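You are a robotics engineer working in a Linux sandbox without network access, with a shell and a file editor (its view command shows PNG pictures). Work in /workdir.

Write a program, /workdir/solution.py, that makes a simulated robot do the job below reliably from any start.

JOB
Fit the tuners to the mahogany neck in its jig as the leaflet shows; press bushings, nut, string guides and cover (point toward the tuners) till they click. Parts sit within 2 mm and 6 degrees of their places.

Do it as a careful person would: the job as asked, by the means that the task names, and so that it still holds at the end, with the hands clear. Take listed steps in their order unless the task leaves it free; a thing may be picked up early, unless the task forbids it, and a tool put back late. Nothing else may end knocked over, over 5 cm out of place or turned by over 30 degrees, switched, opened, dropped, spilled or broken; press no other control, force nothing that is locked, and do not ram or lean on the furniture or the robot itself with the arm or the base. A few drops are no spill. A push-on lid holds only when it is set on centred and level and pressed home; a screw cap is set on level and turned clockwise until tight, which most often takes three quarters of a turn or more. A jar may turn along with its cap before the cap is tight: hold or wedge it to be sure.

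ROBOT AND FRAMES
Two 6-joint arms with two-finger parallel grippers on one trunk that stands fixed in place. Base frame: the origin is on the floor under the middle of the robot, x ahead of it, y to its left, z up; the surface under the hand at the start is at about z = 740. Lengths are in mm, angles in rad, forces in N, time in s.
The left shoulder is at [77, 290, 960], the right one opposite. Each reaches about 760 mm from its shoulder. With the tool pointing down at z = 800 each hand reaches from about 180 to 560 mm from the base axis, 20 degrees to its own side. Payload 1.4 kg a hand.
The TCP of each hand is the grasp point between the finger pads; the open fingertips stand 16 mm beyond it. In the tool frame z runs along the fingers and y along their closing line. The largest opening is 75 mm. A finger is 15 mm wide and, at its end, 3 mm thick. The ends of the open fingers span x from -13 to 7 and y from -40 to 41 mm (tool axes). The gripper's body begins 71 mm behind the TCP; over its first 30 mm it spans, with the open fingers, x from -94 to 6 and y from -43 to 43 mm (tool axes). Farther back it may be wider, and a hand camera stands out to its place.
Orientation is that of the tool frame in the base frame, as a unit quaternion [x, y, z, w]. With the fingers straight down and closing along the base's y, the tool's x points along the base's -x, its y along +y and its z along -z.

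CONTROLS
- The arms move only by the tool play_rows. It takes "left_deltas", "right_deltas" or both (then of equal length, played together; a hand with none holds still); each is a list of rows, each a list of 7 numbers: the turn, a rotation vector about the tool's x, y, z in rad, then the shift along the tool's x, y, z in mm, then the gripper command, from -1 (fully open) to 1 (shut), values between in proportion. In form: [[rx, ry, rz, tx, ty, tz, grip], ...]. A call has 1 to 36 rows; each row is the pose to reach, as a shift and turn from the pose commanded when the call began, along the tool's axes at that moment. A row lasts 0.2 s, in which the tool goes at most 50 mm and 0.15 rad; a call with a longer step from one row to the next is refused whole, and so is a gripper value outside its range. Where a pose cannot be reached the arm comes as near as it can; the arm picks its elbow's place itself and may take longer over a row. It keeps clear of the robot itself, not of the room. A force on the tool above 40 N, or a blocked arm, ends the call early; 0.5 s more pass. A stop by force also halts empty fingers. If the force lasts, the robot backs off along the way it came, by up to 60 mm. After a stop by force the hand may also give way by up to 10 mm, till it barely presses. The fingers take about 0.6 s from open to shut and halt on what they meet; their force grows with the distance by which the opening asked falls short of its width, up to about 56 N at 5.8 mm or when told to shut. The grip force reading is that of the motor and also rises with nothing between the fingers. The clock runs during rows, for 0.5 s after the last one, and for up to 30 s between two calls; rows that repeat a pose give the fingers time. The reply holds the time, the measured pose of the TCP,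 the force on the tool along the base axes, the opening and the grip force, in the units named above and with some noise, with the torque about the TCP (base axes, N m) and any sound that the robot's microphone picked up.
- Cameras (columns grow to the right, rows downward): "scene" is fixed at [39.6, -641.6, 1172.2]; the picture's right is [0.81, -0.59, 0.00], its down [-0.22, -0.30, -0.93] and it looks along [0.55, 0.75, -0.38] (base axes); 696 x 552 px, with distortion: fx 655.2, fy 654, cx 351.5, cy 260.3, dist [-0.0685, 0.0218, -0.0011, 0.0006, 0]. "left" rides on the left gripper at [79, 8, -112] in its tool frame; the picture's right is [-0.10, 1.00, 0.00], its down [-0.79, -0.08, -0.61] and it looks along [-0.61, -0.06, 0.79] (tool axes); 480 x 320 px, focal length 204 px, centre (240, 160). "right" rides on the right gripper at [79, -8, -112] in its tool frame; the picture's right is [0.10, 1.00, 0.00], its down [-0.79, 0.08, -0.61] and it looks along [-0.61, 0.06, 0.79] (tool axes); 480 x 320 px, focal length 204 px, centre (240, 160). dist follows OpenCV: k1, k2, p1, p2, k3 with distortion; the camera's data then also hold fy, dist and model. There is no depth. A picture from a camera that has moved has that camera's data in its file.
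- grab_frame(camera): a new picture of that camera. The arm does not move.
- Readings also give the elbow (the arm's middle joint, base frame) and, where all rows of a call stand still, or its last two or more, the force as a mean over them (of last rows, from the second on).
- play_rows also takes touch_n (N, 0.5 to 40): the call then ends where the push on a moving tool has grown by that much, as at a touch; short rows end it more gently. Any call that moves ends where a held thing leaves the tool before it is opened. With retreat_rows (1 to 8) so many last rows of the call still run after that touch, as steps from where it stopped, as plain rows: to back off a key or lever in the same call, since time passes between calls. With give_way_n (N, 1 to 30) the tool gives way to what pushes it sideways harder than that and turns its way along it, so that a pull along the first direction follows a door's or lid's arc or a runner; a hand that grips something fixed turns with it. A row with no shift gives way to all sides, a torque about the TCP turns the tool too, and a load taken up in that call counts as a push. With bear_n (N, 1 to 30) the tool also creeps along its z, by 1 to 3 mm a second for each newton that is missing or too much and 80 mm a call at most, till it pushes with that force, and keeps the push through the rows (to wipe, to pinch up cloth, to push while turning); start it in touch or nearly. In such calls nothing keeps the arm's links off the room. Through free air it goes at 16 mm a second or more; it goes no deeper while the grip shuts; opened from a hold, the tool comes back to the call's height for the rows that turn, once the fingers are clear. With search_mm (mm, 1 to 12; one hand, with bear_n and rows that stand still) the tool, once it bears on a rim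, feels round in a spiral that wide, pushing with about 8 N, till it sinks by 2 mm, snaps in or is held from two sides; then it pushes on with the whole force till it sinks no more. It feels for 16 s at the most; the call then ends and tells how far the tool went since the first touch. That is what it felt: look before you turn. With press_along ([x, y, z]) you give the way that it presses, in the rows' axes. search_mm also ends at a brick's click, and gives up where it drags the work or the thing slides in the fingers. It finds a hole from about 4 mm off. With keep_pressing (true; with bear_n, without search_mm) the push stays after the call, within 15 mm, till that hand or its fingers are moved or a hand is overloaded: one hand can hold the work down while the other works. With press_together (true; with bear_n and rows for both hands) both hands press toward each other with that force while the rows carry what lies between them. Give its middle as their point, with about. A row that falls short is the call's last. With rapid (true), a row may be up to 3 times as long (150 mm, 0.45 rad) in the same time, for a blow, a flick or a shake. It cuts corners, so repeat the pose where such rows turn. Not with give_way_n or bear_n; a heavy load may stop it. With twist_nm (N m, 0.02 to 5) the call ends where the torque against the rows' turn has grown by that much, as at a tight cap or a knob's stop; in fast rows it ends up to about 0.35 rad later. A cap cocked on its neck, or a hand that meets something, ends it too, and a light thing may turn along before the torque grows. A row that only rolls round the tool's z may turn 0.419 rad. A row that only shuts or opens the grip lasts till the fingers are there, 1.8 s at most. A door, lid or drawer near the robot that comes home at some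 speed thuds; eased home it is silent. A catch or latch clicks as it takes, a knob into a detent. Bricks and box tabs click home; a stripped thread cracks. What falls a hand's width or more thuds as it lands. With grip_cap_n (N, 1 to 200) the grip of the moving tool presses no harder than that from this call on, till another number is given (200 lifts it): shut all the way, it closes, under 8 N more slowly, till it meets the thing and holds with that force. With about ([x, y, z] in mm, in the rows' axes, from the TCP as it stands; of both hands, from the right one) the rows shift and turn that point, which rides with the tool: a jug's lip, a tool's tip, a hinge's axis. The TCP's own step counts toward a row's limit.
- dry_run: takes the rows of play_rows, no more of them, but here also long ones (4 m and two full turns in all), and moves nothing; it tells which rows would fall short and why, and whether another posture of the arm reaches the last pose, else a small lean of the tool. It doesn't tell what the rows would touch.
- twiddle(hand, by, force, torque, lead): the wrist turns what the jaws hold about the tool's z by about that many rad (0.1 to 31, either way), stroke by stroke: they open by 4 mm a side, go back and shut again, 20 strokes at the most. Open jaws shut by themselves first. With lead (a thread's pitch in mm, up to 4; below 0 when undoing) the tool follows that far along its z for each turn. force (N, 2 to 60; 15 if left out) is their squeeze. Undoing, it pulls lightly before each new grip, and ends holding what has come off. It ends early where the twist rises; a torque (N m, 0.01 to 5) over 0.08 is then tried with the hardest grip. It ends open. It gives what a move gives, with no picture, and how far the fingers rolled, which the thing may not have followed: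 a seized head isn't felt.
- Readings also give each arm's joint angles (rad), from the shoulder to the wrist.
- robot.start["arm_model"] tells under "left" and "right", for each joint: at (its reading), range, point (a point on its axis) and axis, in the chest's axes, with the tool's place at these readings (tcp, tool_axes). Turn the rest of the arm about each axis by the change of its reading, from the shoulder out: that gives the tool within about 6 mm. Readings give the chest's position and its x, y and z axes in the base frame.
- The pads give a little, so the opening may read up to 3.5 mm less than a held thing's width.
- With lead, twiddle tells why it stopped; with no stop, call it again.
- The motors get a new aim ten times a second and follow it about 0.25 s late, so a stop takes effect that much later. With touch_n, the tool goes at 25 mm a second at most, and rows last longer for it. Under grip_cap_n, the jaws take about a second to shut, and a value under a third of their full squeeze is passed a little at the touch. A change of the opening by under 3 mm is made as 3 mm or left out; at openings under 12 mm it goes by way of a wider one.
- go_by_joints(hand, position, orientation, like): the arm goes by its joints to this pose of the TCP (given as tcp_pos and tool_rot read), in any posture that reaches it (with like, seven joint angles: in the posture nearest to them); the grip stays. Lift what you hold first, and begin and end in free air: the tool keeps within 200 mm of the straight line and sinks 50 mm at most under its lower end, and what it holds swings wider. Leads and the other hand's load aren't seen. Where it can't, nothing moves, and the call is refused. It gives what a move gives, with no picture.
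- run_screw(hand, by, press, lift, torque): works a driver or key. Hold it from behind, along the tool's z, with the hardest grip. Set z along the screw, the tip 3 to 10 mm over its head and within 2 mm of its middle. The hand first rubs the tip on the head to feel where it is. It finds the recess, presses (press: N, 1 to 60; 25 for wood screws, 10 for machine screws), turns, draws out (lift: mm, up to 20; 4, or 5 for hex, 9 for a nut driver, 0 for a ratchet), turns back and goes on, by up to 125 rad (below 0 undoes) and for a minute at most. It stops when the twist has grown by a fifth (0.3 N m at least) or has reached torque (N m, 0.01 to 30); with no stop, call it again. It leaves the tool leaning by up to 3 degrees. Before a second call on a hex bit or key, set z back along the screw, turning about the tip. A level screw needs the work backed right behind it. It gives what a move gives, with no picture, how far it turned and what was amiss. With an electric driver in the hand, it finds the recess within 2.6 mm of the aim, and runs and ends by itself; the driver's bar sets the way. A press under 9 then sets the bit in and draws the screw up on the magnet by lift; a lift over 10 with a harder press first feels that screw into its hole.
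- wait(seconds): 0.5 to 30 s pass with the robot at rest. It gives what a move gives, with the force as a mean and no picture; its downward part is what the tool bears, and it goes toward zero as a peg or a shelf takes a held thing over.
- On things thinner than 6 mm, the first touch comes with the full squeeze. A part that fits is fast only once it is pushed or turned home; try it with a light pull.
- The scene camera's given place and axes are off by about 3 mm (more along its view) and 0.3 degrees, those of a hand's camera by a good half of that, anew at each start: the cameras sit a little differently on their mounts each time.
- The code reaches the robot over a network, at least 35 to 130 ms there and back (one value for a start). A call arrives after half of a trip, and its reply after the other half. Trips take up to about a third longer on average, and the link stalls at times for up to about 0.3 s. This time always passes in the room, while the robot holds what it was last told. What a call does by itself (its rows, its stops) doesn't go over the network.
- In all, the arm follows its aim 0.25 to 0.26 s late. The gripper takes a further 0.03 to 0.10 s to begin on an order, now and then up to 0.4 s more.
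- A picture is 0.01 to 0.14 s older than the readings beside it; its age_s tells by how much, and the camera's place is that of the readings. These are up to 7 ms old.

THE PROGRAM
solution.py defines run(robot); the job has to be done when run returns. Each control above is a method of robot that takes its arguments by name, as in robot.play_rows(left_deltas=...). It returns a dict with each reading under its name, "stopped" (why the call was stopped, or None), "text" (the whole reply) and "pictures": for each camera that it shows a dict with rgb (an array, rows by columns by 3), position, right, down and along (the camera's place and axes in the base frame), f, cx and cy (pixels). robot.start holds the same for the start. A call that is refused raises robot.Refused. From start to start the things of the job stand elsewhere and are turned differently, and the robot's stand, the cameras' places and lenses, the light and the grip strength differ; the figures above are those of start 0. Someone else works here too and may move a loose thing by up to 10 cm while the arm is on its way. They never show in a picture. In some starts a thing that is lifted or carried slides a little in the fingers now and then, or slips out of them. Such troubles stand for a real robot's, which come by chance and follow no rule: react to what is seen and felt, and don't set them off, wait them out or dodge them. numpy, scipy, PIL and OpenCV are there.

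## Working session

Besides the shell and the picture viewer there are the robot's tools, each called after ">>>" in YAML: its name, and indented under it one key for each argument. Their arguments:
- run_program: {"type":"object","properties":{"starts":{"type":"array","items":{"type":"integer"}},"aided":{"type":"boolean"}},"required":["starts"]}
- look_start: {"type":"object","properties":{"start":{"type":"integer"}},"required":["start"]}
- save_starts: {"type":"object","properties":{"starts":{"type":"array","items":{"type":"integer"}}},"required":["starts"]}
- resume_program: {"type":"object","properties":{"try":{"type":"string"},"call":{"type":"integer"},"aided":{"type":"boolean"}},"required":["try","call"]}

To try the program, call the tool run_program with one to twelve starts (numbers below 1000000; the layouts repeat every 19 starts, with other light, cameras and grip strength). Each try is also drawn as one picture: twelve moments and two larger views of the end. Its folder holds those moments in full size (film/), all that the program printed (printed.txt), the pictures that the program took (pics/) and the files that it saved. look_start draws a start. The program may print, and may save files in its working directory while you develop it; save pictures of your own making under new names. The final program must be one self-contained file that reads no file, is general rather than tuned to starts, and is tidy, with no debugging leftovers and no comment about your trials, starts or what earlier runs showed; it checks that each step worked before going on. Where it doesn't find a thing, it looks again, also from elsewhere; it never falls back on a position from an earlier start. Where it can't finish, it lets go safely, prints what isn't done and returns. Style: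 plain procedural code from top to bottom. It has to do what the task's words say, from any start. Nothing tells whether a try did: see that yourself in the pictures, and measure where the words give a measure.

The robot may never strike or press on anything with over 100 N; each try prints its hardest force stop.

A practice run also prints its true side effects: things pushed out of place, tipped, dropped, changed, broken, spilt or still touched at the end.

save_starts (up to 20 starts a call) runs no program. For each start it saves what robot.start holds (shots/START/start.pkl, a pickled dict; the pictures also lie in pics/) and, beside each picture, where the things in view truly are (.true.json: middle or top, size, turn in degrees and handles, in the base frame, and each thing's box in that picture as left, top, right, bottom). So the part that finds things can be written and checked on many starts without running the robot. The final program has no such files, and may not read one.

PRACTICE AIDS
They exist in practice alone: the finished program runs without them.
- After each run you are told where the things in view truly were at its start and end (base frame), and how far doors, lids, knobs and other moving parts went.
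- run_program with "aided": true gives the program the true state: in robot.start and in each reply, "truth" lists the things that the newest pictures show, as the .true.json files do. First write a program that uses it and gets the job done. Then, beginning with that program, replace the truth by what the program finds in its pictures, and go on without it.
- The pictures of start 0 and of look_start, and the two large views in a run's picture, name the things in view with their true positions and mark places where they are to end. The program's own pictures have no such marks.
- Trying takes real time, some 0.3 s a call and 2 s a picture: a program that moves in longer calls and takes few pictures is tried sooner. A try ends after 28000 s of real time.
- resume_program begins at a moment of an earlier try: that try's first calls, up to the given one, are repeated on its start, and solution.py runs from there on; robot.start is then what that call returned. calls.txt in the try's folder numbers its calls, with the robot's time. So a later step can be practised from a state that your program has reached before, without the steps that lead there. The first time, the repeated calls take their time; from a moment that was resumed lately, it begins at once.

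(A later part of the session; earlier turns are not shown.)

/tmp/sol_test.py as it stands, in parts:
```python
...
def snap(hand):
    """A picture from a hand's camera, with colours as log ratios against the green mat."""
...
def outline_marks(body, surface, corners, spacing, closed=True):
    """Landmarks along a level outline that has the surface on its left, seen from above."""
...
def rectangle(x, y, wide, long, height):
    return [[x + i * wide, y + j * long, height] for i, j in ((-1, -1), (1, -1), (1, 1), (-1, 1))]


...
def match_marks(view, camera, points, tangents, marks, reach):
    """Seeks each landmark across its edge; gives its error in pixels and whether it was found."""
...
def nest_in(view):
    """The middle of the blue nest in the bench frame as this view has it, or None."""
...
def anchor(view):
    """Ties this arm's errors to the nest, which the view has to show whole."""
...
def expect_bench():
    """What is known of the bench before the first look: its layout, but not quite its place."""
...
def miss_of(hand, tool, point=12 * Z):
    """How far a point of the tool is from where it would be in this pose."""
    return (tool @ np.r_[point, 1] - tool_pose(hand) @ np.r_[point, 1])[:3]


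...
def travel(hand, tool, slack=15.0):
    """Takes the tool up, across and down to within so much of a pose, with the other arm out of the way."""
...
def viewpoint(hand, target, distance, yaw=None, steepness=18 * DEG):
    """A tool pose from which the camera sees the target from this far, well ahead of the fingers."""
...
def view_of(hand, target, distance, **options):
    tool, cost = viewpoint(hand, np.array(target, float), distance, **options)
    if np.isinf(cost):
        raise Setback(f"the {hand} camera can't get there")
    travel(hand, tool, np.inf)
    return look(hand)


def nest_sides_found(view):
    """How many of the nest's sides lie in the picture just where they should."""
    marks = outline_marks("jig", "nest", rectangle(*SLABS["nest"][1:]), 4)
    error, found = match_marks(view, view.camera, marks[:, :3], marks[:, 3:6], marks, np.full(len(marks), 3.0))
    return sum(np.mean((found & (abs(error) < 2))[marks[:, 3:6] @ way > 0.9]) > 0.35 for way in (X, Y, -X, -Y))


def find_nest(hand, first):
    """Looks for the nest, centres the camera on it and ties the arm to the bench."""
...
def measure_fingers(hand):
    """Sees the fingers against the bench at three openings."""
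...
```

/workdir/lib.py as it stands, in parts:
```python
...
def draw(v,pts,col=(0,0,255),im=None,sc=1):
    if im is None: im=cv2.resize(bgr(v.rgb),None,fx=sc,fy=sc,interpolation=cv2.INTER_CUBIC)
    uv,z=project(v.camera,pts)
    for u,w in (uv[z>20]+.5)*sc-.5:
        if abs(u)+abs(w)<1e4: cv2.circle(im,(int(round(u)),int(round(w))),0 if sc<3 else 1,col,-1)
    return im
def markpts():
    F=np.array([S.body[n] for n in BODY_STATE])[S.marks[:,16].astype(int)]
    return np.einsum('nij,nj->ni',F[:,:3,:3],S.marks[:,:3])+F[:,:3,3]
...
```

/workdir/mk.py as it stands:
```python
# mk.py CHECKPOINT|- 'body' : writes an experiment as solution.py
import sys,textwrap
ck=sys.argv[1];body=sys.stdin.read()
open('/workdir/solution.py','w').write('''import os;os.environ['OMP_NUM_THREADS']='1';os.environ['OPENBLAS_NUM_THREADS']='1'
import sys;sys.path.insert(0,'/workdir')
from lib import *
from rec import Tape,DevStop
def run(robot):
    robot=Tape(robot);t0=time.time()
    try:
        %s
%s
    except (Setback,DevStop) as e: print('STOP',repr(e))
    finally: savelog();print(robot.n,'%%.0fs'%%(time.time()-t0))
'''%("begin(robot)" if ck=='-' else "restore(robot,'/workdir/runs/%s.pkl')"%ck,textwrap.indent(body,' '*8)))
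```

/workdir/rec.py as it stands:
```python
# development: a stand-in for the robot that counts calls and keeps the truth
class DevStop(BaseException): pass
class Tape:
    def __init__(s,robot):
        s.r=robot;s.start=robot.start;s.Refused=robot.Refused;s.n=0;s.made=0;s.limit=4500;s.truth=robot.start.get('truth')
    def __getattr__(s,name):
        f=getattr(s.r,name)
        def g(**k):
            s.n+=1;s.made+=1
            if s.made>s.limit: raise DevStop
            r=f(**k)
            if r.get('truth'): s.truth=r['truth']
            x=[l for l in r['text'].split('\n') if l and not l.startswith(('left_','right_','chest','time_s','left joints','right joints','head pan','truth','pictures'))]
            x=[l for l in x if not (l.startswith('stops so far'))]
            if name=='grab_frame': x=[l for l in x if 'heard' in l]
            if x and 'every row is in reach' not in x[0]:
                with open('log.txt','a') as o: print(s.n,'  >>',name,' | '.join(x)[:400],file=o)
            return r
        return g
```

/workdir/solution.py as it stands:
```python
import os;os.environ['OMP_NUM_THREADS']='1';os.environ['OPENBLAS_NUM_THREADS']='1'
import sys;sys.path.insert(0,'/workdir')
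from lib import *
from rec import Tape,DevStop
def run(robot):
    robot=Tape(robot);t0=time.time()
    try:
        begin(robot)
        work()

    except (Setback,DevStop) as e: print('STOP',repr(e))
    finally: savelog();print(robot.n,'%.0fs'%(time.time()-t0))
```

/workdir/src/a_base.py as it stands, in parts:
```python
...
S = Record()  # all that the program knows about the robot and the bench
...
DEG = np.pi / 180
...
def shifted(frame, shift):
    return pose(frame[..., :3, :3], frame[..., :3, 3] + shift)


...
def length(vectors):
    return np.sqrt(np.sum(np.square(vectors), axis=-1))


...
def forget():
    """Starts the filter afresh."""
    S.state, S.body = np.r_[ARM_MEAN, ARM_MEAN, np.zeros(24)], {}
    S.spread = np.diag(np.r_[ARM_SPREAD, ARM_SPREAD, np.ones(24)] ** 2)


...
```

>>> run_program:
  starts: [31,32,34,41,25,27,38,33,59]
  aided: true

```text
start 31: the program ran to its end; ended at 2438 s after 1957 calls; force stops 0; side effects: none; picture: runs/071_start31/film.png
truly, at the start (base frame, mm): mahogany neck middle [665.0, 224.0, 777.0], turned -90.0 degrees; bass side tuner middle [446.0, -208.0, 767.0], turned -90.0 degrees; bass side tuner middle [525.0, -192.0, 767.0], turned 110.0 degrees; bass side tuner middle [672.0, -152.0, 765.0], turned 37.0 degrees; treble side tuner middle [391.0, -263.0, 762.0], turned 78.0 degrees; treble side tuner middle [488.0, -277.0, 767.0], turned -41.0 degrees; treble side tuner middle [673.0, -221.0, 767.0], turned -41.0 degrees; tuner bushing middle [400.0, 191.0, 753.0], turned -18.0 degrees; tuner bushing middle [417.0, 253.0, 753.0], turned 31.0 degrees; tuner bushing middle [431.0, 2.0, 753.0], turned 59.0 degrees; tuner bushing middle [412.0, 31.0, 753.0], turned -90.0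 degrees; tuner bushing middle [376.0, 153.0, 744.0], turned 12.0 degrees; tuner bushing middle [382.0, 241.0, 746.0], turned 76.0 degrees; bone nut middle [424.0, 404.0, 751.0], turned -8.0 degrees; truss rod cover middle [412.0, 339.0, 754.0], turned -90.0 degrees; string guide middle [444.0, 81.0, 744.0], turned -159.0 degrees
truly, at the end (base frame, mm): mahogany neck middle [544.0, 222.0, 783.0], turned -90.0 degrees; bass side tuner middle [579.0, -19.0, 777.0], turned -90.0 degrees; bass side tuner middle [579.0, -59.0, 777.0], turned -90.0 degrees; bass side tuner middle [579.0, 21.0, 777.0], turned -90.0 degrees; treble side tuner middle [507.0, -19.0, 777.0], turned 90.0 degrees; treble side tuner middle [507.0, -59.0, 777.0], turned 90.0 degrees; treble side tuner middle [507.0, 21.0, 777.0], turned 90.0 degrees; tuner bushing middle [564.0, -15.0, 783.0], turned 40.0 degrees; tuner bushing middle [522.0, -15.0, 783.0], turned 83.0 degrees; tuner bushing middle [564.0, -55.0, 783.0], turned 3.0 degrees; tuner bushing middle [522.0, 25.0, 783.0], turned -77.0 degrees; tuner bushing middle [522.0, -55.0, 783.0], turned -25.0 degrees; tuner bushing middle [564.0, 25.0, 783.0], turned -161.0 degrees; bone nut middle [543.0, 88.0, 795.0], turned 90.0 degrees; truss rod cover middle [543.0, 58.0, 783.0], turned -90.0 degrees; string guide middle [562.0, 55.0, 786.0], turned 161.0 degrees
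a tuner: the right arm was stopped on its way
the neck: the neck doesn't lie true
bushing 5: the bushing has slid in the fingers
All parts are fitted.
1957 1429s

start 32: the program ran to its end; ended at 2305 s after 1923 calls; force stops 0; side effects: none; picture: runs/071_start32/film.png
truly, at the start (base frame, mm): mahogany neck middle [652.0, 197.0, 777.0], turned -90.0 degrees; bass side tuner middle [416.0, -144.0, 767.0], turned -177.0 degrees; bass side tuner middle [518.0, -119.0, 763.0], turned -105.0 degrees; bass side tuner middle [715.0, -213.0, 758.0], turned -129.0 degrees; treble side tuner middle [418.0, -244.0, 767.0], turned -4.0 degrees; treble side tuner middle [475.0, -265.0, 767.0], turned 119.0 degrees; treble side tuner middle [590.0, -299.0, 760.0], turned -122.0 degrees; tuner bushing middle [414.0, 40.0, 753.0], turned -144.0 degrees; tuner bushing middle [410.0, 159.0, 753.0], turned 79.0 degrees; tuner bushing middle [442.0, -56.0, 746.0], turned -7.0 degrees; tuner bushing middle [376.0, 234.0, 744.0], turned 63.0 degrees; tuner bushing middle [382.0, -34.0, 746.0], turned -33.0 degrees; tuner bushing middle [448.0, 162.0, 744.0], turned -123.0 degrees; bone nut middle [412.0, 405.0, 754.0], turned -90.0 degrees; truss rod cover middle [412.0, 339.0, 754.0], turned -90.0 degrees; string guide middle [466.0, 223.0, 744.0], turned 170.0 degrees
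truly, at the end (base frame, mm): mahogany neck middle [542.0, 222.0, 783.0], turned -90.0 degrees; bass side tuner middle [578.0, -18.0, 777.0], turned -90.0 degrees; bass side tuner middle [578.0, -58.0, 777.0], turned -90.0 degrees; bass side tuner middle [578.0, 22.0, 777.0], turned -90.0 degrees; treble side tuner middle [506.0, -19.0, 777.0], turned 90.0 degrees; treble side tuner middle [506.0, -59.0, 777.0], turned 90.0 degrees; treble side tuner middle [506.0, 21.0, 777.0], turned 90.0 degrees; tuner bushing middle [521.0, -55.0, 783.0], turned -163.0 degrees; tuner bushing middle [563.0, 25.0, 783.0], turned 148.0 degrees; tuner bushing middle [563.0, -55.0, 783.0], turned 34.0 degrees; tuner bushing middle [521.0, 25.0, 783.0], turned 2.0 degrees; tuner bushing middle [563.0, -15.0, 783.0], turned -120.0 degrees; tuner bushing middle [521.0, -15.0, 783.0], turned -143.0 degrees; bone nut middle [542.0, 89.0, 795.0], turned 90.0 degrees; truss rod cover middle [542.0, 58.0, 783.0], turned -90.0 degrees; string guide middle [523.0, 55.0, 786.0], turned 31.0 degrees
the neck: the neck doesn't lie true
bushing 1: the bushing doesn't sit in its place
bushing 5: the left hand didn't get to its place
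the cover: the cover won't go into its place
All parts are fitted.
1923 1350s

start 34: the program ran to its end; ended at 4485 s after 3644 calls; force stops 0; side effects: none; picture: runs/071_start34/film.png
truly, at the start (base frame, mm): mahogany neck middle [513.0, 46.0, 777.0], turned -89.0 degrees; bass side tuner middle [317.0, -320.0, 767.0], turned -92.0 degrees; bass side tuner middle [401.0, -283.0, 767.0], turned 81.0 degrees; bass side tuner middle [440.0, -346.0, 767.0], turned -152.0 degrees; treble side tuner middle [319.0, -390.0, 767.0], turned -130.0 degrees; treble side tuner middle [416.0, -436.0, 767.0], turned -139.0 degrees; treble side tuner middle [492.0, -423.0, 767.0], turned 143.0 degrees; tuner bushing middle [253.0, 147.0, 753.0], turned -3.0 degrees; tuner bushing middle [230.0, -42.0, 744.0], turned -52.0 degrees; tuner bushing middle [264.0, 17.0, 753.0], turned 9.0 degrees; tuner bushing middle [280.0, -183.0, 753.0], turned 16.0 degrees; tuner bushing middle [297.0, -96.0, 744.0], turned -36.0 degrees; tuner bushing middle [227.0, -251.0, 744.0], turned 110.0 degrees; bone nut middle [296.0, 144.0, 749.0], turned 0.0 degrees; truss rod cover middle [262.0, 189.0, 754.0], turned -90.0 degrees; string guide middle [267.0, 89.0, 753.0], turned 84.0 degrees
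truly, at the end (base frame, mm): mahogany neck middle [392.0, 72.0, 783.0], turned -90.0 degrees; bass side tuner middle [428.0, -129.0, 777.0], turned -90.0 degrees; bass side tuner middle [428.0, -209.0, 777.0], turned -90.0 degrees; bass side tuner middle [428.0, -169.0, 777.0], turned -90.0 degrees; treble side tuner middle [356.0, -209.0, 777.0], turned 90.0 degrees; treble side tuner middle [356.0, -169.0, 777.0], turned 90.0 degrees; treble side tuner middle [356.0, -129.0, 777.0], turned 90.0 degrees; tuner bushing middle [371.0, -126.0, 783.0], turned 135.0 degrees; tuner bushing middle [371.0, -166.0, 783.0], turned 31.0 degrees; tuner bushing middle [413.0, -126.0, 783.0], turned 18.0 degrees; tuner bushing middle [413.0, -206.0, 783.0], turned -126.0 degrees; tuner bushing middle [371.0, -206.0, 783.0], turned -103.0 degrees; tuner bushing middle [413.0, -166.0, 783.0], turned 150.0 degrees; bone nut middle [392.0, -62.0, 795.0], turned 90.0 degrees; truss rod cover middle [392.0, -93.0, 783.0], turned -91.0 degrees; string guide middle [411.0, -96.0, 786.0], turned -149.0 degrees
string guide 1: the guide has slid in the fingers
string guide 2: the guide isn't in the fingers as it should be
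string guide 2: no loose guide is in sight
string guide 2: no loose guide is in sight
All parts are fitted.
3644 2131s

start 41: the program ran to its end; ended at 2359 s after 1826 calls; force stops 0; side effects: none; picture: runs/071_start41/film.png
truly, at the start (base frame, mm): mahogany neck middle [564.0, 230.0, 777.0], turned -92.0 degrees; bass side tuner middle [321.0, -118.0, 761.0], turned 115.0 degrees; bass side tuner middle [505.0, -292.0, 767.0], turned -173.0 degrees; bass side tuner middle [578.0, -176.0, 768.0], turned 123.0 degrees; treble side tuner middle [386.0, -302.0, 762.0], turned -169.0 degrees; treble side tuner middle [445.0, -244.0, 767.0], turned 90.0 degrees; treble side tuner middle [580.0, -239.0, 767.0], turned 118.0 degrees; tuner bushing middle [328.0, -53.0, 753.0], turned -88.0 degrees; tuner bushing middle [264.0, 269.0, 744.0], turned 118.0 degrees; tuner bushing middle [332.0, 79.0, 753.0], turned -94.0 degrees; tuner bushing middle [279.0, 186.0, 744.0], turned -88.0 degrees; tuner bushing middle [342.0, -13.0, 746.0], turned 180.0 degrees; tuner bushing middle [278.0, 77.0, 744.0], turned -38.0 degrees; bone nut middle [305.0, 326.0, 751.0], turned -147.0 degrees; truss rod cover middle [305.0, 366.0, 754.0], turned -85.0 degrees; string guide middle [320.0, 409.0, 753.0], turned -165.0 degrees
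truly, at the end (base frame, mm): mahogany neck middle [442.0, 221.0, 783.0], turned -90.0 degrees; neck jig middle [442.0, 222.0, 755.0], turned -90.0 degrees; fittings board middle [313.0, 169.0, 748.0], turned -90.0 degrees; tuner board middle [445.0, -205.0, 744.0], turned -90.0 degrees; neck cradle middle [564.0, 229.0, 752.0], turned -92.0 degrees
the neck: the neck doesn't lie true
bushing 6: the bushing has slid in the fingers
string guide 1: the guide has slid in the fingers
All parts are fitted.
1826 1419s

start 25: the program ran to its end; ended at 3991 s after 3600 calls; force stops 0; side effects: none; picture: runs/071_start25/film.png
truly, at the start (base frame, mm): mahogany neck middle [637.0, 225.0, 777.0], turned -88.0 degrees; bass side tuner middle [367.0, -136.0, 767.0], turned -55.0 degrees; bass side tuner middle [428.0, -150.0, 767.0], turned -5.0 degrees; bass side tuner middle [655.0, -163.0, 758.0], turned 1.0 degrees; treble side tuner middle [420.0, -268.0, 767.0], turned -87.0 degrees; treble side tuner middle [494.0, -230.0, 767.0], turned 107.0 degrees; treble side tuner middle [577.0, -268.0, 767.0], turned -101.0 degrees; tuner bushing middle [362.0, 175.0, 753.0], turned -90.0 degrees; tuner bushing middle [362.0, 127.0, 753.0], turned -90.0 degrees; tuner bushing middle [392.0, 245.0, 746.0], turned 68.0 degrees; tuner bushing middle [330.0, 45.0, 746.0], turned 157.0 degrees; tuner bushing middle [352.0, 96.0, 753.0], turned 174.0 degrees; tuner bushing middle [380.0, 42.0, 753.0], turned -178.0 degrees; bone nut middle [326.0, 418.0, 745.0], turned 178.0 degrees; truss rod cover middle [396.0, 319.0, 749.0], turned -7.0 degrees; string guide middle [397.0, 157.0, 744.0], turned -73.0 degrees
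truly, at the end (base frame, mm): mahogany neck middle [494.0, 220.0, 783.0], turned -90.0 degrees; bass side tuner middle [529.0, -20.0, 777.0], turned -90.0 degrees; bass side tuner middle [529.0, 20.0, 777.0], turned -90.0 degrees; tuner bushing middle [514.0, 23.0, 783.0], turned -163.0 degrees; tuner bushing middle [514.0, -17.0, 783.0], turned 167.0 degrees; bone nut middle [326.0, 418.0, 745.0], turned 178.0 degrees; truss rod cover middle [396.0, 319.0, 749.0], turned -5.0 degrees; string guide middle [397.0, 157.0, 744.0], turned -73.0 degrees; fittings board middle [362.0, 171.0, 748.0], turned -90.0 degrees; neck jig middle [492.0, 221.0, 755.0], turned -90.0 degrees; tuner board middle [480.0, -196.0, 744.0], turned -91.0 degrees
a tuner: the near tuner isn't in the fingers as it should be
a tuner: the near tuner has slid in the fingers
bushing 2: the bushing has slid in the fingers
bushing 4: the bushing isn't where it was
bushing 4: the bushing has slid in the fingers
bushing 5: the bushing doesn't sit in its place
bushing 6: no loose bushing is in sight
bushing 6: no loose bushing is in sight
bushing 6: no loose bushing is in sight
bushing 6: no loose bushing is in sight
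bushing 6: no loose bushing is in sight
bushing 6: no loose bushing is in sight
bushing 6: no loose bushing is in sight
bushing 6: no loose bushing is in sight
bushing 6: no loose bushing is in sight
bushing 6: no loose bushing is in sight
bushing 6: no loose bushing is in sight
bushing 6: no loose bushing is in sight
bushing 6: no loose bushing is in sight
bushing 6: no loose bushing is in sight
Not done: bushing 6, the nut, the cover, string guide 1, string guide 2, the last check of the neck
3600 1981s

start 27: the program ran to its end; ended at 2984 s after 2240 calls; force stops 0; side effects: none; picture: runs/071_start27/film.png
truly, at the start (base frame, mm): mahogany neck middle [520.0, 232.0, 777.0], turned -91.0 degrees; bass side tuner middle [242.0, -202.0, 762.0], turned 14.0 degrees; bass side tuner middle [330.0, -279.0, 767.0], turned -101.0 degrees; bass side tuner middle [550.0, -129.0, 758.0], turned -74.0 degrees; treble side tuner middle [323.0, -180.0, 767.0], turned 8.0 degrees; treble side tuner middle [408.0, -267.0, 767.0], turned 46.0 degrees; treble side tuner middle [519.0, -283.0, 767.0], turned -175.0 degrees; tuner bushing middle [272.0, 174.0, 753.0], turned 101.0 degrees; tuner bushing middle [278.0, -17.0, 753.0], turned 31.0 degrees; tuner bushing middle [268.0, 140.0, 753.0], turned -176.0 degrees; tuner bushing middle [238.0, 100.0, 753.0], turned -116.0 degrees; tuner bushing middle [253.0, -92.0, 746.0], turned 68.0 degrees; tuner bushing middle [238.0, 243.0, 753.0], turned -8.0 degrees; bone nut middle [234.0, 412.0, 751.0], turned 159.0 degrees; truss rod cover middle [287.0, 221.0, 751.0], turned 173.0 degrees; string guide middle [258.0, 275.0, 758.0], turned -89.0 degrees
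truly, at the end (base frame, mm): mahogany neck middle [393.0, 222.0, 783.0], turned -90.0 degrees; bass side tuner middle [429.0, 21.0, 777.0], turned -90.0 degrees; bass side tuner middle [429.0, -19.0, 777.0], turned -90.0 degrees; bass side tuner middle [429.0, -59.0, 777.0], turned -90.0 degrees; treble side tuner middle [357.0, -59.0, 777.0], turned 90.0 degrees; treble side tuner middle [357.0, -19.0, 777.0], turned 90.0 degrees; treble side tuner middle [357.0, 21.0, 777.0], turned 90.0 degrees; tuner bushing middle [372.0, -15.0, 783.0], turned -49.0 degrees; tuner bushing middle [414.0, -55.0, 783.0], turned -78.0 degrees; tuner bushing middle [414.0, -15.0, 783.0], turned 8.0 degrees; tuner bushing middle [372.0, -55.0, 783.0], turned 64.0 degrees; tuner bushing middle [372.0, 25.0, 783.0], turned -92.0 degrees; tuner bushing middle [414.0, 25.0, 783.0], turned -102.0 degrees; bone nut middle [393.0, 88.0, 795.0], turned -90.0 degrees; truss rod cover middle [393.0, 58.0, 783.0], turned -88.0 degrees; string guide middle [412.0, 55.0, 786.0], turned -14.0 degrees
bushing 2: the bushing won't go into its place
the nut: the nut doesn't sit in its place
the nut: the nut isn't where it was
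string guide 1: the guide has slid in the fingers
All parts are fitted.
2240 1654s

start 38: the program ran to its end; ended at 1875 s after 1463 calls; force stops 0; side effects: none; picture: runs/071_start38/film.png
truly, at the start (base frame, mm): mahogany neck middle [605.0, 210.0, 777.0], turned -89.0 degrees; bass side tuner middle [390.0, -178.0, 767.0], turned -9.0 degrees; bass side tuner middle [501.0, -172.0, 767.0], turned 24.0 degrees; bass side tuner middle [565.0, -140.0, 767.0], turned -104.0 degrees; treble side tuner middle [362.0, -264.0, 767.0], turned -27.0 degrees; treble side tuner middle [474.0, -252.0, 767.0], turned -153.0 degrees; treble side tuner middle [578.0, -270.0, 767.0], turned 39.0 degrees; tuner bushing middle [352.0, 190.0, 753.0], turned 86.0 degrees; tuner bushing middle [398.0, 351.0, 744.0], turned 168.0 degrees; tuner bushing middle [396.0, -75.0, 744.0], turned -90.0 degrees; tuner bushing middle [382.0, 43.0, 753.0], turned 158.0 degrees; tuner bushing middle [392.0, 246.0, 746.0], turned 94.0 degrees; tuner bushing middle [375.0, -12.0, 753.0], turned -56.0 degrees; bone nut middle [395.0, 410.0, 742.0], turned 178.0 degrees; truss rod cover middle [332.0, 259.0, 751.0], turned 0.0 degrees; string guide middle [317.0, 328.0, 744.0], turned 25.0 degrees
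truly, at the end (base frame, mm): mahogany neck middle [471.0, 230.0, 783.0], turned -84.0 degrees; bass side tuner middle [534.0, -6.0, 777.0], turned -84.0 degrees; bass side tuner middle [530.0, 34.0, 777.0], turned -85.0 degrees; bass side tuner middle [538.0, -46.0, 777.0], turned -85.0 degrees; treble side tuner middle [463.0, -13.0, 777.0], turned 95.0 degrees; treble side tuner middle [467.0, -53.0, 777.0], turned 95.0 degrees; treble side tuner middle [459.0, 27.0, 777.0], turned 95.0 degrees; tuner bushing middle [477.0, -9.0, 783.0], turned 5.0 degrees; tuner bushing middle [398.0, 351.0, 744.0], turned 168.0 degrees; tuner bushing middle [523.0, -44.0, 783.0], turned -52.0 degrees; tuner bushing middle [519.0, -4.0, 783.0], turned -168.0 degrees; tuner bushing middle [515.0, 36.0, 784.0], turned 59.0 degrees; tuner bushing middle [482.0, -48.0, 783.0], turned 55.0 degrees; bone nut middle [395.0, 410.0, 742.0], turned 178.0 degrees; truss rod cover middle [332.0, 259.0, 751.0], turned 0.0 degrees; string guide middle [317.0, 328.0, 744.0], turned 25.0 degrees
a tuner: the far tuner isn't in the fingers as it should be
bushing 5: the left hand was stopped
bushing 5: the left arm was stopped on its way
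bushing 5: the left hand was stopped
bushing 5: the left hand was stopped
bushing 5: the left hand was stopped
bushing 5: the left hand was stopped
bushing 5: the left hand was stopped
bushing 5: the left hand was stopped
bushing 5: the left hand was stopped
bushing 5: the left hand was stopped
bushing 5: the left hand was stopped
bushing 5: the left hand was stopped
bushing 5: the left hand was stopped
bushing 5: the left hand was stopped
Not done: bushing 5, bushing 6, the nut, the cover, string guide 1, string guide 2, the last check of the neck
1463 1200s

start 33: the program ran to its end; ended at 1619 s after 1414 calls; force stops 0; side effects: none; picture: runs/071_start33/film.png
truly, at the start (base frame, mm): mahogany neck middle [685.0, 227.0, 777.0], turned -88.0 degrees; bass side tuner middle [421.0, -139.0, 767.0], turned 98.0 degrees; bass side tuner middle [548.0, -166.0, 767.0], turned -95.0 degrees; bass side tuner middle [603.0, -153.0, 767.0], turned -8.0 degrees; treble side tuner middle [410.0, -220.0, 769.0], turned -72.0 degrees; treble side tuner middle [501.0, -233.0, 767.0], turned -65.0 degrees; treble side tuner middle [591.0, -287.0, 769.0], turned -12.0 degrees; tuner bushing middle [376.0, 195.0, 744.0], turned -12.0 degrees; tuner bushing middle [447.0, 52.0, 744.0], turned 114.0 degrees; tuner bushing middle [390.0, 118.0, 753.0], turned -1.0 degrees; tuner bushing middle [412.0, 31.0, 753.0], turned -90.0 degrees; tuner bushing middle [399.0, -53.0, 753.0], turned -85.0 degrees; tuner bushing middle [446.0, -26.0, 744.0], turned 76.0 degrees; bone nut middle [384.0, 378.0, 750.0], turned -180.0 degrees; truss rod cover middle [430.0, 368.0, 754.0], turned -81.0 degrees; string guide middle [423.0, 131.0, 753.0], turned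 151.0 degrees
truly, at the end (base frame, mm): mahogany neck middle [730.0, 227.0, 768.0], turned -88.0 degrees; bass side tuner middle [579.0, 21.0, 777.0], turned -88.0 degrees; bass side tuner middle [579.0, -59.0, 777.0], turned -89.0 degrees; bass side tuner middle [579.0, -19.0, 777.0], turned -91.0 degrees; treble side tuner middle [507.0, -19.0, 777.0], turned 90.0 degrees; treble side tuner middle [508.0, -59.0, 777.0], turned 91.0 degrees; treble side tuner middle [508.0, 21.0, 777.0], turned 90.0 degrees; tuner bushing middle [376.0, 195.0, 744.0], turned -12.0 degrees; tuner bushing middle [447.0, 52.0, 744.0], turned 114.0 degrees; tuner bushing middle [390.0, 118.0, 753.0], turned -1.0 degrees; tuner bushing middle [412.0, 31.0, 753.0], turned -90.0 degrees; tuner bushing middle [399.0, -53.0, 753.0], turned -85.0 degrees; tuner bushing middle [446.0, -26.0, 744.0], turned 76.0 degrees; bone nut middle [384.0, 378.0, 750.0], turned -180.0 degrees; truss rod cover middle [430.0, 368.0, 754.0], turned -81.0 degrees; string guide middle [423.0, 131.0, 753.0], turned 151.0 degrees
the neck: the neck isn't in the fingers as it should be
the neck: the neck isn't in the fingers as it should be
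the neck: the neck isn't in the fingers as it should be
the neck: the neck isn't to be found
the neck: the neck isn't to be found
the neck: the neck isn't to be found
the neck: the neck isn't to be found
the neck: the neck isn't to be found
the neck: the neck isn't to be found
the neck: the neck isn't to be found
the neck: the neck isn't to be found
the neck: the neck isn't to be found
the neck: the neck isn't to be found
the neck: the neck isn't to be found
Not done: the neck, bushing 1, bushing 2, bushing 3, bushing 4, bushing 5, bushing 6, the nut, the cover, string guide 1, string guide 2, the last check of the neck
1414 945s

start 59: the program ran to its end; ended at 895 s after 906 calls; force stops 0; side effects: none; picture: runs/071_start59/film.png
truly, at the start (base frame, mm): mahogany neck middle [483.0, 54.0, 777.0], turned -89.0 degrees; bass side tuner middle [189.0, -406.0, 761.0], turned 96.0 degrees; bass side tuner middle [268.0, -287.0, 767.0], turned -23.0 degrees; bass side tuner middle [509.0, -311.0, 758.0], turned -26.0 degrees; treble side tuner middle [252.0, -386.0, 767.0], turned -178.0 degrees; treble side tuner middle [345.0, -394.0, 767.0], turned 90.0 degrees; treble side tuner middle [463.0, -431.0, 767.0], turned -159.0 degrees; tuner bushing middle [246.0, 16.0, 744.0], turned -74.0 degrees; tuner bushing middle [247.0, -118.0, 744.0], turned 151.0 degrees; tuner bushing middle [229.0, 106.0, 753.0], turned 141.0 degrees; tuner bushing middle [182.0, -117.0, 746.0], turned 107.0 degrees; tuner bushing middle [212.0, -167.0, 753.0], turned -90.0 degrees; tuner bushing middle [179.0, -181.0, 744.0], turned -90.0 degrees; bone nut middle [214.0, 244.0, 751.0], turned 86.0 degrees; string guide middle [243.0, 180.0, 744.0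], turned 127.0 degrees; string guide middle [244.0, 64.0, 744.0], turned -90.0 degrees
truly, at the end (base frame, mm): mahogany neck middle [483.0, 54.0, 777.0], turned -89.0 degrees; bass side tuner middle [189.0, -406.0, 761.0], turned 96.0 degrees; bass side tuner middle [268.0, -287.0, 767.0], turned -23.0 degrees; bass side tuner middle [557.0, -224.0, 758.0], turned -25.0 degrees; treble side tuner middle [252.0, -386.0, 767.0], turned -178.0 degrees; treble side tuner middle [345.0, -394.0, 767.0], turned 90.0 degrees; treble side tuner middle [463.0, -431.0, 767.0], turned -159.0 degrees; tuner bushing middle [246.0, 16.0, 744.0], turned -74.0 degrees; tuner bushing middle [247.0, -118.0, 744.0], turned 151.0 degrees; tuner bushing middle [229.0, 106.0, 753.0], turned 141.0 degrees; tuner bushing middle [212.0, -167.0, 753.0], turned -90.0 degrees; bone nut middle [214.0, 244.0, 751.0], turned 86.0 degrees; string guide middle [243.0, 180.0, 744.0], turned 127.0 degrees; string guide middle [244.0, 64.0, 744.0], turned -90.0 degrees; tuner board middle [345.0, -355.0, 744.0], turned -90.0 degrees
finding the things: the nest wasn't found
finding the things: the nest wasn't found
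finding the things: the nest wasn't found
finding the things: the nest wasn't found
finding the things: the nest wasn't found
finding the things: the nest wasn't found
finding the things: the nest wasn't found
finding the things: the nest wasn't found
finding the things: the nest wasn't found
finding the things: the nest wasn't found
finding the things: the nest wasn't found
finding the things: the nest wasn't found
finding the things: the nest wasn't found
finding the things: the nest wasn't found
Not done: finding the things, the tuners, the neck, bushing 1, bushing 2, bushing 3, bushing 4, bushing 5, bushing 6, the nut, the cover, string guide 1, string guide 2, the last check of the neck
906 439s
```

```bash
cd /workdir; ls runs/071_start59/pics | head -8; ls runs/071_start59/pics | wc -l; python - <<'E'
import cv2,glob,numpy as np
f=sorted(glob.glob('/workdir/runs/071_start59/pics/*.png'));f=[x for x in f if 'scene' not in x][:9]
ims=[cv2.putText(cv2.imread(x),x.split('/')[-1],(4,14),0,.5,(0,255,255)) for x in f]
cv2.imwrite('/workdir/v/a.png',np.vstack([np.hstack(ims[i:i+3]) for i in (0,3)]))
E
sed -n 86,157p src/c_bench.py
```

```text
000_left.json
000_left.png
000_right.json
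000_right.png
000_scene.json
000_scene.png
004_right.json
004_right.png
626
def match_marks(view, camera, points, tangents, marks, reach):
    """Seeks each landmark across its edge; gives its error in pixels and whether it was found."""
    pixels, normals, _, _ = edge_geometry(camera, points, tangents)
    steps = np.arange(-np.ceil(reach.max()) - 3, np.ceil(reach.max()) + 3.1, 0.5)
    line = pixels[:, None] + normals[:, None] * steps[:, None]
    channel = np.sum(sample(view.rgb, line) * marks[:, None, 6:9], -1)
    tone = np.roll(sample(view.tone, line), 3, 1)
    fall = np.roll(channel, 2, 1) - np.roll(channel, -2, 1)
    good = np.all((tone > marks[:, None, 9:12]) & (tone < marks[:, None, 12:15]), -1) & (fall > 10)
    inner, outer = np.roll(channel, 3, 1), np.roll(channel, -4, 1)
    good &= (inner - outer > 0.2 * np.maximum(abs(inner), abs(outer))) & (abs(steps) <= reach[:, None])
    good &= sample(view.mask, line, cv2.INTER_NEAREST) == 0
    error, merit = best_peaks(fall, good * fall * np.exp(-(steps / reach[:, None]) ** 2), steps)
    return error, merit > 0


def locate(view, widest):
    """Corrects the camera's pose and the filter by the landmarks in a picture.

    The landmarks that are surest come first; as they pin the pose down, the others come in reach.
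    """
    arm, names = S.arm[view.hand], list(BODY_STATE)
    modes = np.zeros((30, STATE_SIZE))
    modes[:6, ARM_STATE[view.hand]] = error_modes(view.hand, arm.reading, arm.angles, arm.slack)
    modes[6:, 68:] = np.eye(24)
    prior = inverse(modes @ S.spread @ modes.T + 1e-12 * np.eye(30))
    start = true_camera(view.hand, arm.reading, arm.angles, arm.slack)
    hub = (start @ inverse(arm.mount))[:3, 3]
    twists, normal, marks = np.zeros(30), prior, S.marks
    owner = marks[:, 16].astype(int)
    for stage in range(8):
        camera = twisted(start, twists[:6], hub)
        frames = np.array([twisted(S.body[name], twists[6 + 6 * k:12 + 6 * k]) for k, name in enumerate(names)])[owner]
        points = np.einsum("nij,nj->ni", frames[:, :3, :3], marks[:, :3]) + frames[:, :3, 3]
        tangents = np.einsum("nij,nj->ni", frames[:, :3, :3], marks[:, 3:6])
        pixels, _, gain, depth = edge_geometry(camera, points, tangents)
        slopes = np.zeros((len(marks), 30))
        slopes[:, :6] = -np.c_[np.cross(points - hub, gain), gain]
        for k in range(4):
            slopes[:, 6 + 6 * k:12 + 6 * k] = np.c_[np.cross(points - frames[:, :3, 3], gain), gain] * (owner == k)[:, None]
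        doubt = np.sqrt(np.sum(slopes @ inverse(normal) * slopes, 1))
        seen = (depth > 30) & (depth < 480) & np.all((pixels > 3) & (pixels < (476, 316)), 1) & (doubt < widest)
        outward = np.cross(tangents, Z)
        seen &= (np.sum(gain * outward, 1) > 0.25) & (sample(view.mask, pixels, cv2.INTER_NEAREST) == 0)
        seen &= (marks[:, 15] == 0) | (np.sum(outward * (points - camera[:3, 3]), 1) > 0)
        if seen.sum() < 8:
            return view
        reach = np.maximum(3 * doubt[seen], max(5 - stage / 2, 2))
        error, found = match_marks(view, camera, points[seen], tangents[seen], marks[seen], reach)
        slopes, error, scale = slopes[seen][found], error[found], np.maximum(reach[found] / 6, 0.3)
        step = np.zeros(30)
        for _ in range(4):
            weight = (0.02 if stage < 4 else 0.15) / (scale**2 + (error - slopes @ step) ** 2)
            normal = prior + slopes.T * weight @ slopes
            step = np.linalg.solve(normal, slopes.T @ (weight * error) - prior @ twists)
        twists += step
        if stage >= 4 and reach.max() < 4 and abs(slopes @ step).max(initial=0) < 0.3:
            break
    matched = owner[seen][found][abs(error - slopes @ step) < 0.7]
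    view.matches, view.neck_matches = len(matched), np.sum(matched == names.index("neck"))
    if view.matches < 25:
        return view
    spreading = S.spread @ modes.T @ prior
    S.state += spreading @ twists
    S.spread -= spreading @ (inverse(prior) - inverse(normal)) @ spreading.T
    S.spread = (S.spread + S.spread.T) / 2
    for name in names:
        S.body[name], S.state[BODY_STATE[name]] = twisted(S.body[name], S.state[BODY_STATE[name]]), 0
    view.camera = true_camera(view.hand, arm.reading, arm.angles, arm.slack)
    return view
```

View /workdir/v/a.png

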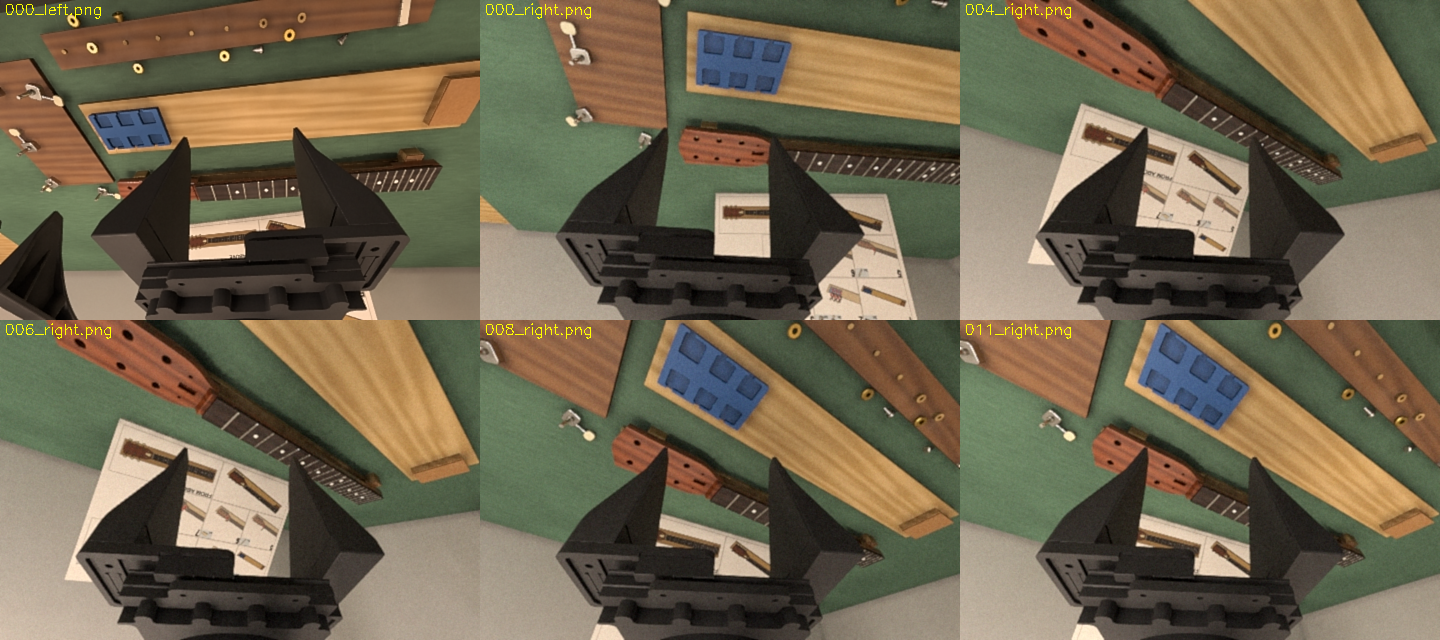

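```bash
cd /workdir && sed -n 196,231p src/a_base.py; python mk.py - <<'E'
forget();expect_bench()
hand='right'
import lib
for guess in ((0, 0), (-100, -100), (-100, 100)):
    target = np.r_[guess, 762.0]
    for _ in range(4):
        tool,cost=viewpoint(hand, target, 290, steepness=15 * DEG)
        travel(hand, tool, np.inf)
        view = snap(hand)
        middle = nest_in(view)
        print(guess,target.round(),cost.round(1),'miss',miss_of(hand,tool).round(),'mid',middle)
        if middle is None or length(middle[:2] - target[:2]) < 35:
            break
        target[:2] = middle[:2]
    if middle is None: continue
    S.origin = S.origin + middle
    view.camera = shifted(view.camera, -middle)
    saved = S.state.copy(), S.spread.copy(), dict(S.body)
    print(S.origin,nest_sides_found(anchor(view)),view.matches)
    cv2.imwrite('/workdir/v/n%d.png'%guess[1],draw(view,markpts(),sc=2))
    S.state, S.spread, S.body = saved
E
```

```text
def take_readings(reply):
    for hand, arm in S.arm.items():
        angles = np.array(reply[hand + "_joint angles"])[JOINTS]
        change = angles - arm.angles
        arm.slack = np.clip(arm.slack + np.where(abs(change) > 0.0015, change, 0) / 0.003, -1, 1)
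        if abs(change).max() > 0.0015:
            loosen(hand, 1 - 0.93 * np.exp(-length(change) / 0.3))
        arm.angles = angles
        arm.reading = pose(Rotation.from_quat(reply[hand + "_tool_rot"]).as_matrix(), reply[hand + "_tcp_pos"])
        arm.width = reply[hand + "_grip_width"]
        arm.force = np.array(reply[hand + "_ft_force"])


def forget():
    """Starts the filter afresh."""
    S.state, S.body = np.r_[ARM_MEAN, ARM_MEAN, np.zeros(24)], {}
    S.spread = np.diag(np.r_[ARM_SPREAD, ARM_SPREAD, np.ones(24)] ** 2)


def begin(robot):
    S.robot, S.arm, S.active, S.origin = robot, {}, None, np.array([440.0, -70, 0])
    S.done, S.clicks, S.missed_at, S.searches, S.setbacks = 0, 0, None, 0, 0
    S.shapes, S.neck_known = part_shapes(), False
    S.grips = part_grips()
    forget()
    for hand in HANDS:
        side = SIDE[hand]
        along, right = np.array([-0.609, -0.061 * side, 0.791]), np.array([-0.0998 * side, 0.995, 0])
        mount = pose(turn(turn_of(np.c_[right, np.cross(along, right), along])), [79, 8 * side, -112])
        S.arm[hand] = Record(model=robot.start["arm_model"][hand], mount=mount, tool_in_camera=inverse(mount),
                             angles=np.array(robot.start[hand + "_joint angles"])[JOINTS], slack=np.zeros(6),
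                             load=0.0, grip=-1.0, held=None, mat=None, pictures=0, refused=[])
    take_readings(robot.start)
    for hand in HANDS:
        relax(hand)
```

>>> run_program:
  starts: [59]
  aided: true

```text
start 59: the program ran to its end; ended at 16 s after 9 calls; force stops 0; side effects: none; picture: runs/072_start59/film.png
truly, at the start (base frame, mm): mahogany neck middle [483.0, 54.0, 777.0], turned -89.0 degrees; bass side tuner middle [189.0, -406.0, 761.0], turned 96.0 degrees; bass side tuner middle [268.0, -287.0, 767.0], turned -23.0 degrees; bass side tuner middle [509.0, -311.0, 758.0], turned -26.0 degrees; treble side tuner middle [252.0, -386.0, 767.0], turned -178.0 degrees; treble side tuner middle [345.0, -394.0, 767.0], turned 90.0 degrees; treble side tuner middle [463.0, -431.0, 767.0], turned -159.0 degrees; tuner bushing middle [246.0, 16.0, 744.0], turned -74.0 degrees; tuner bushing middle [247.0, -118.0, 744.0], turned 151.0 degrees; tuner bushing middle [229.0, 106.0, 753.0], turned 141.0 degrees; tuner bushing middle [182.0, -117.0, 746.0], turned 107.0 degrees; tuner bushing middle [212.0, -167.0, 753.0], turned -90.0 degrees; tuner bushing middle [179.0, -181.0, 744.0], turned -90.0 degrees; bone nut middle [214.0, 244.0, 751.0], turned 86.0 degrees; string guide middle [243.0, 180.0, 744.0], turned 127.0 degrees; string guide middle [244.0, 64.0, 744.0], turned -90.0 degrees
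truly, at the end (base frame, mm): mahogany neck middle [483.0, 54.0, 777.0], turned -89.0 degrees; bass side tuner middle [189.0, -406.0, 761.0], turned 96.0 degrees; bass side tuner middle [268.0, -287.0, 767.0], turned -23.0 degrees; bass side tuner middle [509.0, -311.0, 758.0], turned -26.0 degrees; treble side tuner middle [252.0, -386.0, 767.0], turned -178.0 degrees; treble side tuner middle [345.0, -394.0, 767.0], turned 90.0 degrees; treble side tuner middle [463.0, -431.0, 767.0], turned -159.0 degrees; tuner bushing middle [246.0, 16.0, 744.0], turned -74.0 degrees; tuner bushing middle [247.0, -118.0, 744.0], turned 151.0 degrees; tuner bushing middle [229.0, 106.0, 753.0], turned 141.0 degrees; tuner bushing middle [182.0, -117.0, 746.0], turned 107.0 degrees; tuner bushing middle [212.0, -167.0, 753.0], turned -90.0 degrees; tuner bushing middle [179.0, -181.0, 744.0], turned -90.0 degrees; bone nut middle [214.0, 244.0, 751.0], turned 86.0 degrees; string guide middle [243.0, 180.0, 744.0], turned 127.0 degrees; string guide middle [244.0, 64.0, 744.0], turned -90.0 degrees
(0, 0) [  0.   0. 762.] 0.7 miss [1. 0. 1.] mid None
(-100, -100) [-100. -100.  762.] 0.0 miss [-1.  1.  0.] mid [-113.86 -105.54    0.  ]
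[ 326.14 -175.54    0.  ] 4 431
(-100, 100) [-100.  100.  762.] 0.0 miss [ 2. -3.  2.] mid [ 2.94 -5.52  0.  ]
(-100, 100) [  3.  -6. 762.] 0.0 miss [-1.  5. -3.] mid [-0.16  1.17  0.  ]
[ 325.97 -174.37    0.  ] 4 448
9 9s
```

```bash
cd /workdir && head -20 runs/071_start59/log.txt | cut -c1-200; python - <<'E'
import cv2,glob,numpy as np
f=sorted(glob.glob('/workdir/runs/071_start59/pics/*left.png'))[1:10]
ims=[cv2.putText(cv2.imread(x),x.split('/')[-1],(4,14),0,.5,(0,255,255)) for x in f]
cv2.imwrite('/workdir/v/a.png',np.vstack([np.hstack(ims[i:i+3]) for i in (0,3)]))
E
```

```text
67 setback trouble=the nest wasn't found
132 setback trouble=the nest wasn't found
196 setback trouble=the nest wasn't found
260 setback trouble=the nest wasn't found
324 setback trouble=the nest wasn't found
388 setback trouble=the nest wasn't found
453 setback trouble=the nest wasn't found
516 setback trouble=the nest wasn't found
581 setback trouble=the nest wasn't found
646 setback trouble=the nest wasn't found
710 setback trouble=the nest wasn't found
775 setback trouble=the nest wasn't found
839 setback trouble=the nest wasn't found
904 setback trouble=the nest wasn't found
```

View /workdir/v/a.png

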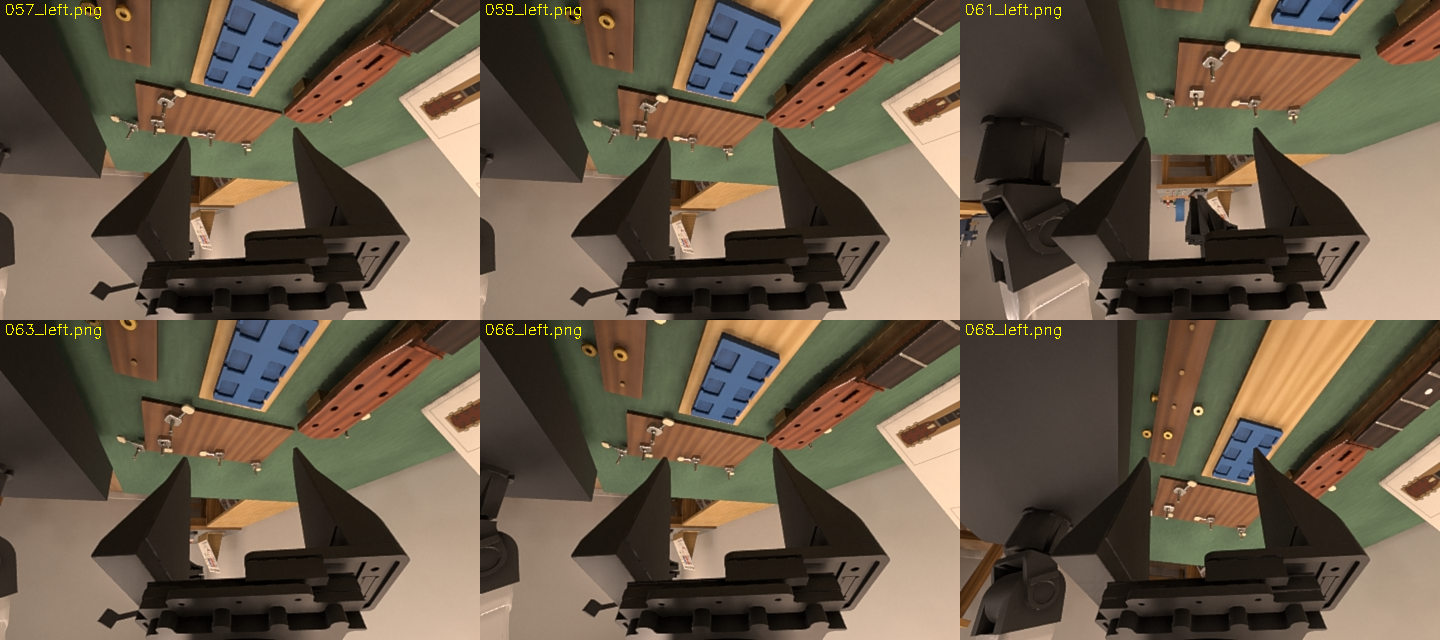

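```bash
cd /workdir && python mk.py - <<'E'
forget();expect_bench()
find_nest('right',True);measure_fingers('right')
[view_of('right', (x, y, 750), 210) for x, y in SURVEY['right']]
hand='left';V=[]
for guess in ((0, 0), (-100, -100), (-100, 100)):
    target = np.r_[guess, 762.0]
    for _ in range(4):
        tool,cost=viewpoint(hand, target, 290, steepness=15 * DEG)
        travel(hand, tool, np.inf)
        view = snap(hand)
        middle = nest_in(view)
        print(guess,target.round(),cost.round(1),'miss',miss_of(hand,tool).round(),'mid',middle)
        if middle is None or length(middle[:2] - target[:2]) < 35:
            break
        target[:2] = middle[:2]
    if middle is None: continue
    saved = S.state.copy(), S.spread.copy(), dict(S.body)
    print(S.origin,nest_sides_found(anchor(view)),view.matches,view.mat)
    marks = outline_marks("jig", "nest", rectangle(*SLABS["nest"][1:]), 4)
    error, found = match_marks(view, view.camera, marks[:, :3], marks[:, 3:6], marks, np.full(len(marks), 3.0))
    print([np.mean((found & (abs(error) < 2))[marks[:, 3:6] @ way > 0.9]).round(2) for way in (X, Y, -X, -Y)])
    V.append(draw(view,markpts(),sc=2)[:340,200:800])
    S.state, S.spread, S.body = saved
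cv2.imwrite('/workdir/v/a.png',np.hstack(V))
E
```

```text
(no output)
```

>>> run_program:
  starts: [59]
  aided: true

```text
start 59: the program ran to its end; ended at 59 s after 59 calls; force stops 0; side effects: none; picture: runs/073_start59/film.png
truly, at the start (base frame, mm): mahogany neck middle [483.0, 54.0, 777.0], turned -89.0 degrees; bass side tuner middle [189.0, -406.0, 761.0], turned 96.0 degrees; bass side tuner middle [268.0, -287.0, 767.0], turned -23.0 degrees; bass side tuner middle [509.0, -311.0, 758.0], turned -26.0 degrees; treble side tuner middle [252.0, -386.0, 767.0], turned -178.0 degrees; treble side tuner middle [345.0, -394.0, 767.0], turned 90.0 degrees; treble side tuner middle [463.0, -431.0, 767.0], turned -159.0 degrees; tuner bushing middle [246.0, 16.0, 744.0], turned -74.0 degrees; tuner bushing middle [247.0, -118.0, 744.0], turned 151.0 degrees; tuner bushing middle [229.0, 106.0, 753.0], turned 141.0 degrees; tuner bushing middle [182.0, -117.0, 746.0], turned 107.0 degrees; tuner bushing middle [212.0, -167.0, 753.0], turned -90.0 degrees; tuner bushing middle [179.0, -181.0, 744.0], turned -90.0 degrees; bone nut middle [214.0, 244.0, 751.0], turned 86.0 degrees; string guide middle [243.0, 180.0, 744.0], turned 127.0 degrees; string guide middle [244.0, 64.0, 744.0], turned -90.0 degrees
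truly, at the end (base frame, mm): mahogany neck middle [483.0, 54.0, 777.0], turned -89.0 degrees; bass side tuner middle [189.0, -406.0, 761.0], turned 96.0 degrees; bass side tuner middle [268.0, -287.0, 767.0], turned -23.0 degrees; bass side tuner middle [509.0, -311.0, 758.0], turned -26.0 degrees; treble side tuner middle [252.0, -386.0, 767.0], turned -178.0 degrees; treble side tuner middle [345.0, -394.0, 767.0], turned 90.0 degrees; treble side tuner middle [463.0, -431.0, 767.0], turned -159.0 degrees; tuner bushing middle [246.0, 16.0, 744.0], turned -74.0 degrees; tuner bushing middle [247.0, -118.0, 744.0], turned 151.0 degrees; tuner bushing middle [229.0, 106.0, 753.0], turned 141.0 degrees; tuner bushing middle [212.0, -167.0, 753.0], turned -90.0 degrees; tuner bushing middle [179.0, -181.0, 744.0], turned -90.0 degrees; bone nut middle [214.0, 244.0, 751.0], turned 86.0 degrees; string guide middle [243.0, 180.0, 744.0], turned 127.0 degrees; string guide middle [244.0, 64.0, 744.0], turned -90.0 degrees; fittings board middle [212.0, 20.0, 748.0], turned -90.0 degrees
(0, 0) [  0.   0. 762.] 1.0 miss [-2. -2.  0.] mid [-10.79  21.68   0.  ]
[ 325.76 -174.91    0.  ] 4 90 [-0.17 -0.42  3.64]
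[np.float64(1.0), np.float64(0.94), np.float64(0.94), np.float64(1.0)]
(-100, -100) [-100. -100.  762.] 1.6 miss [2. 0. 1.] mid [ -9.58 -22.25   0.  ]
(-100, -100) [-10. -22. 762.] 1.1 miss [-4. -1. -0.] mid [-12.39  18.08   0.  ]
(-100, -100) [-12.  18. 762.] 1.0 miss [ 0.  2. -2.] mid [-10.96  22.05   0.  ]
[ 325.76 -174.91    0.  ] 4 91 [-0.17 -0.42  3.64]
[np.float64(0.94), np.float64(1.0), np.float64(1.0), np.float64(1.0)]
(-100, 100) [-100.  100.  762.] 0.4 miss [ 2. -1.  1.] mid [-4.46 22.39  0.  ]
(-100, 100) [ -4.  22. 762.] 1.0 miss [ 1.  1. -2.] mid [-11.03  21.42   0.  ]
[ 325.76 -174.91    0.  ] 4 91 [-0.17 -0.42  3.64]
[np.float64(1.0), np.float64(1.0), np.float64(1.0), np.float64(1.0)]
59 27s
```

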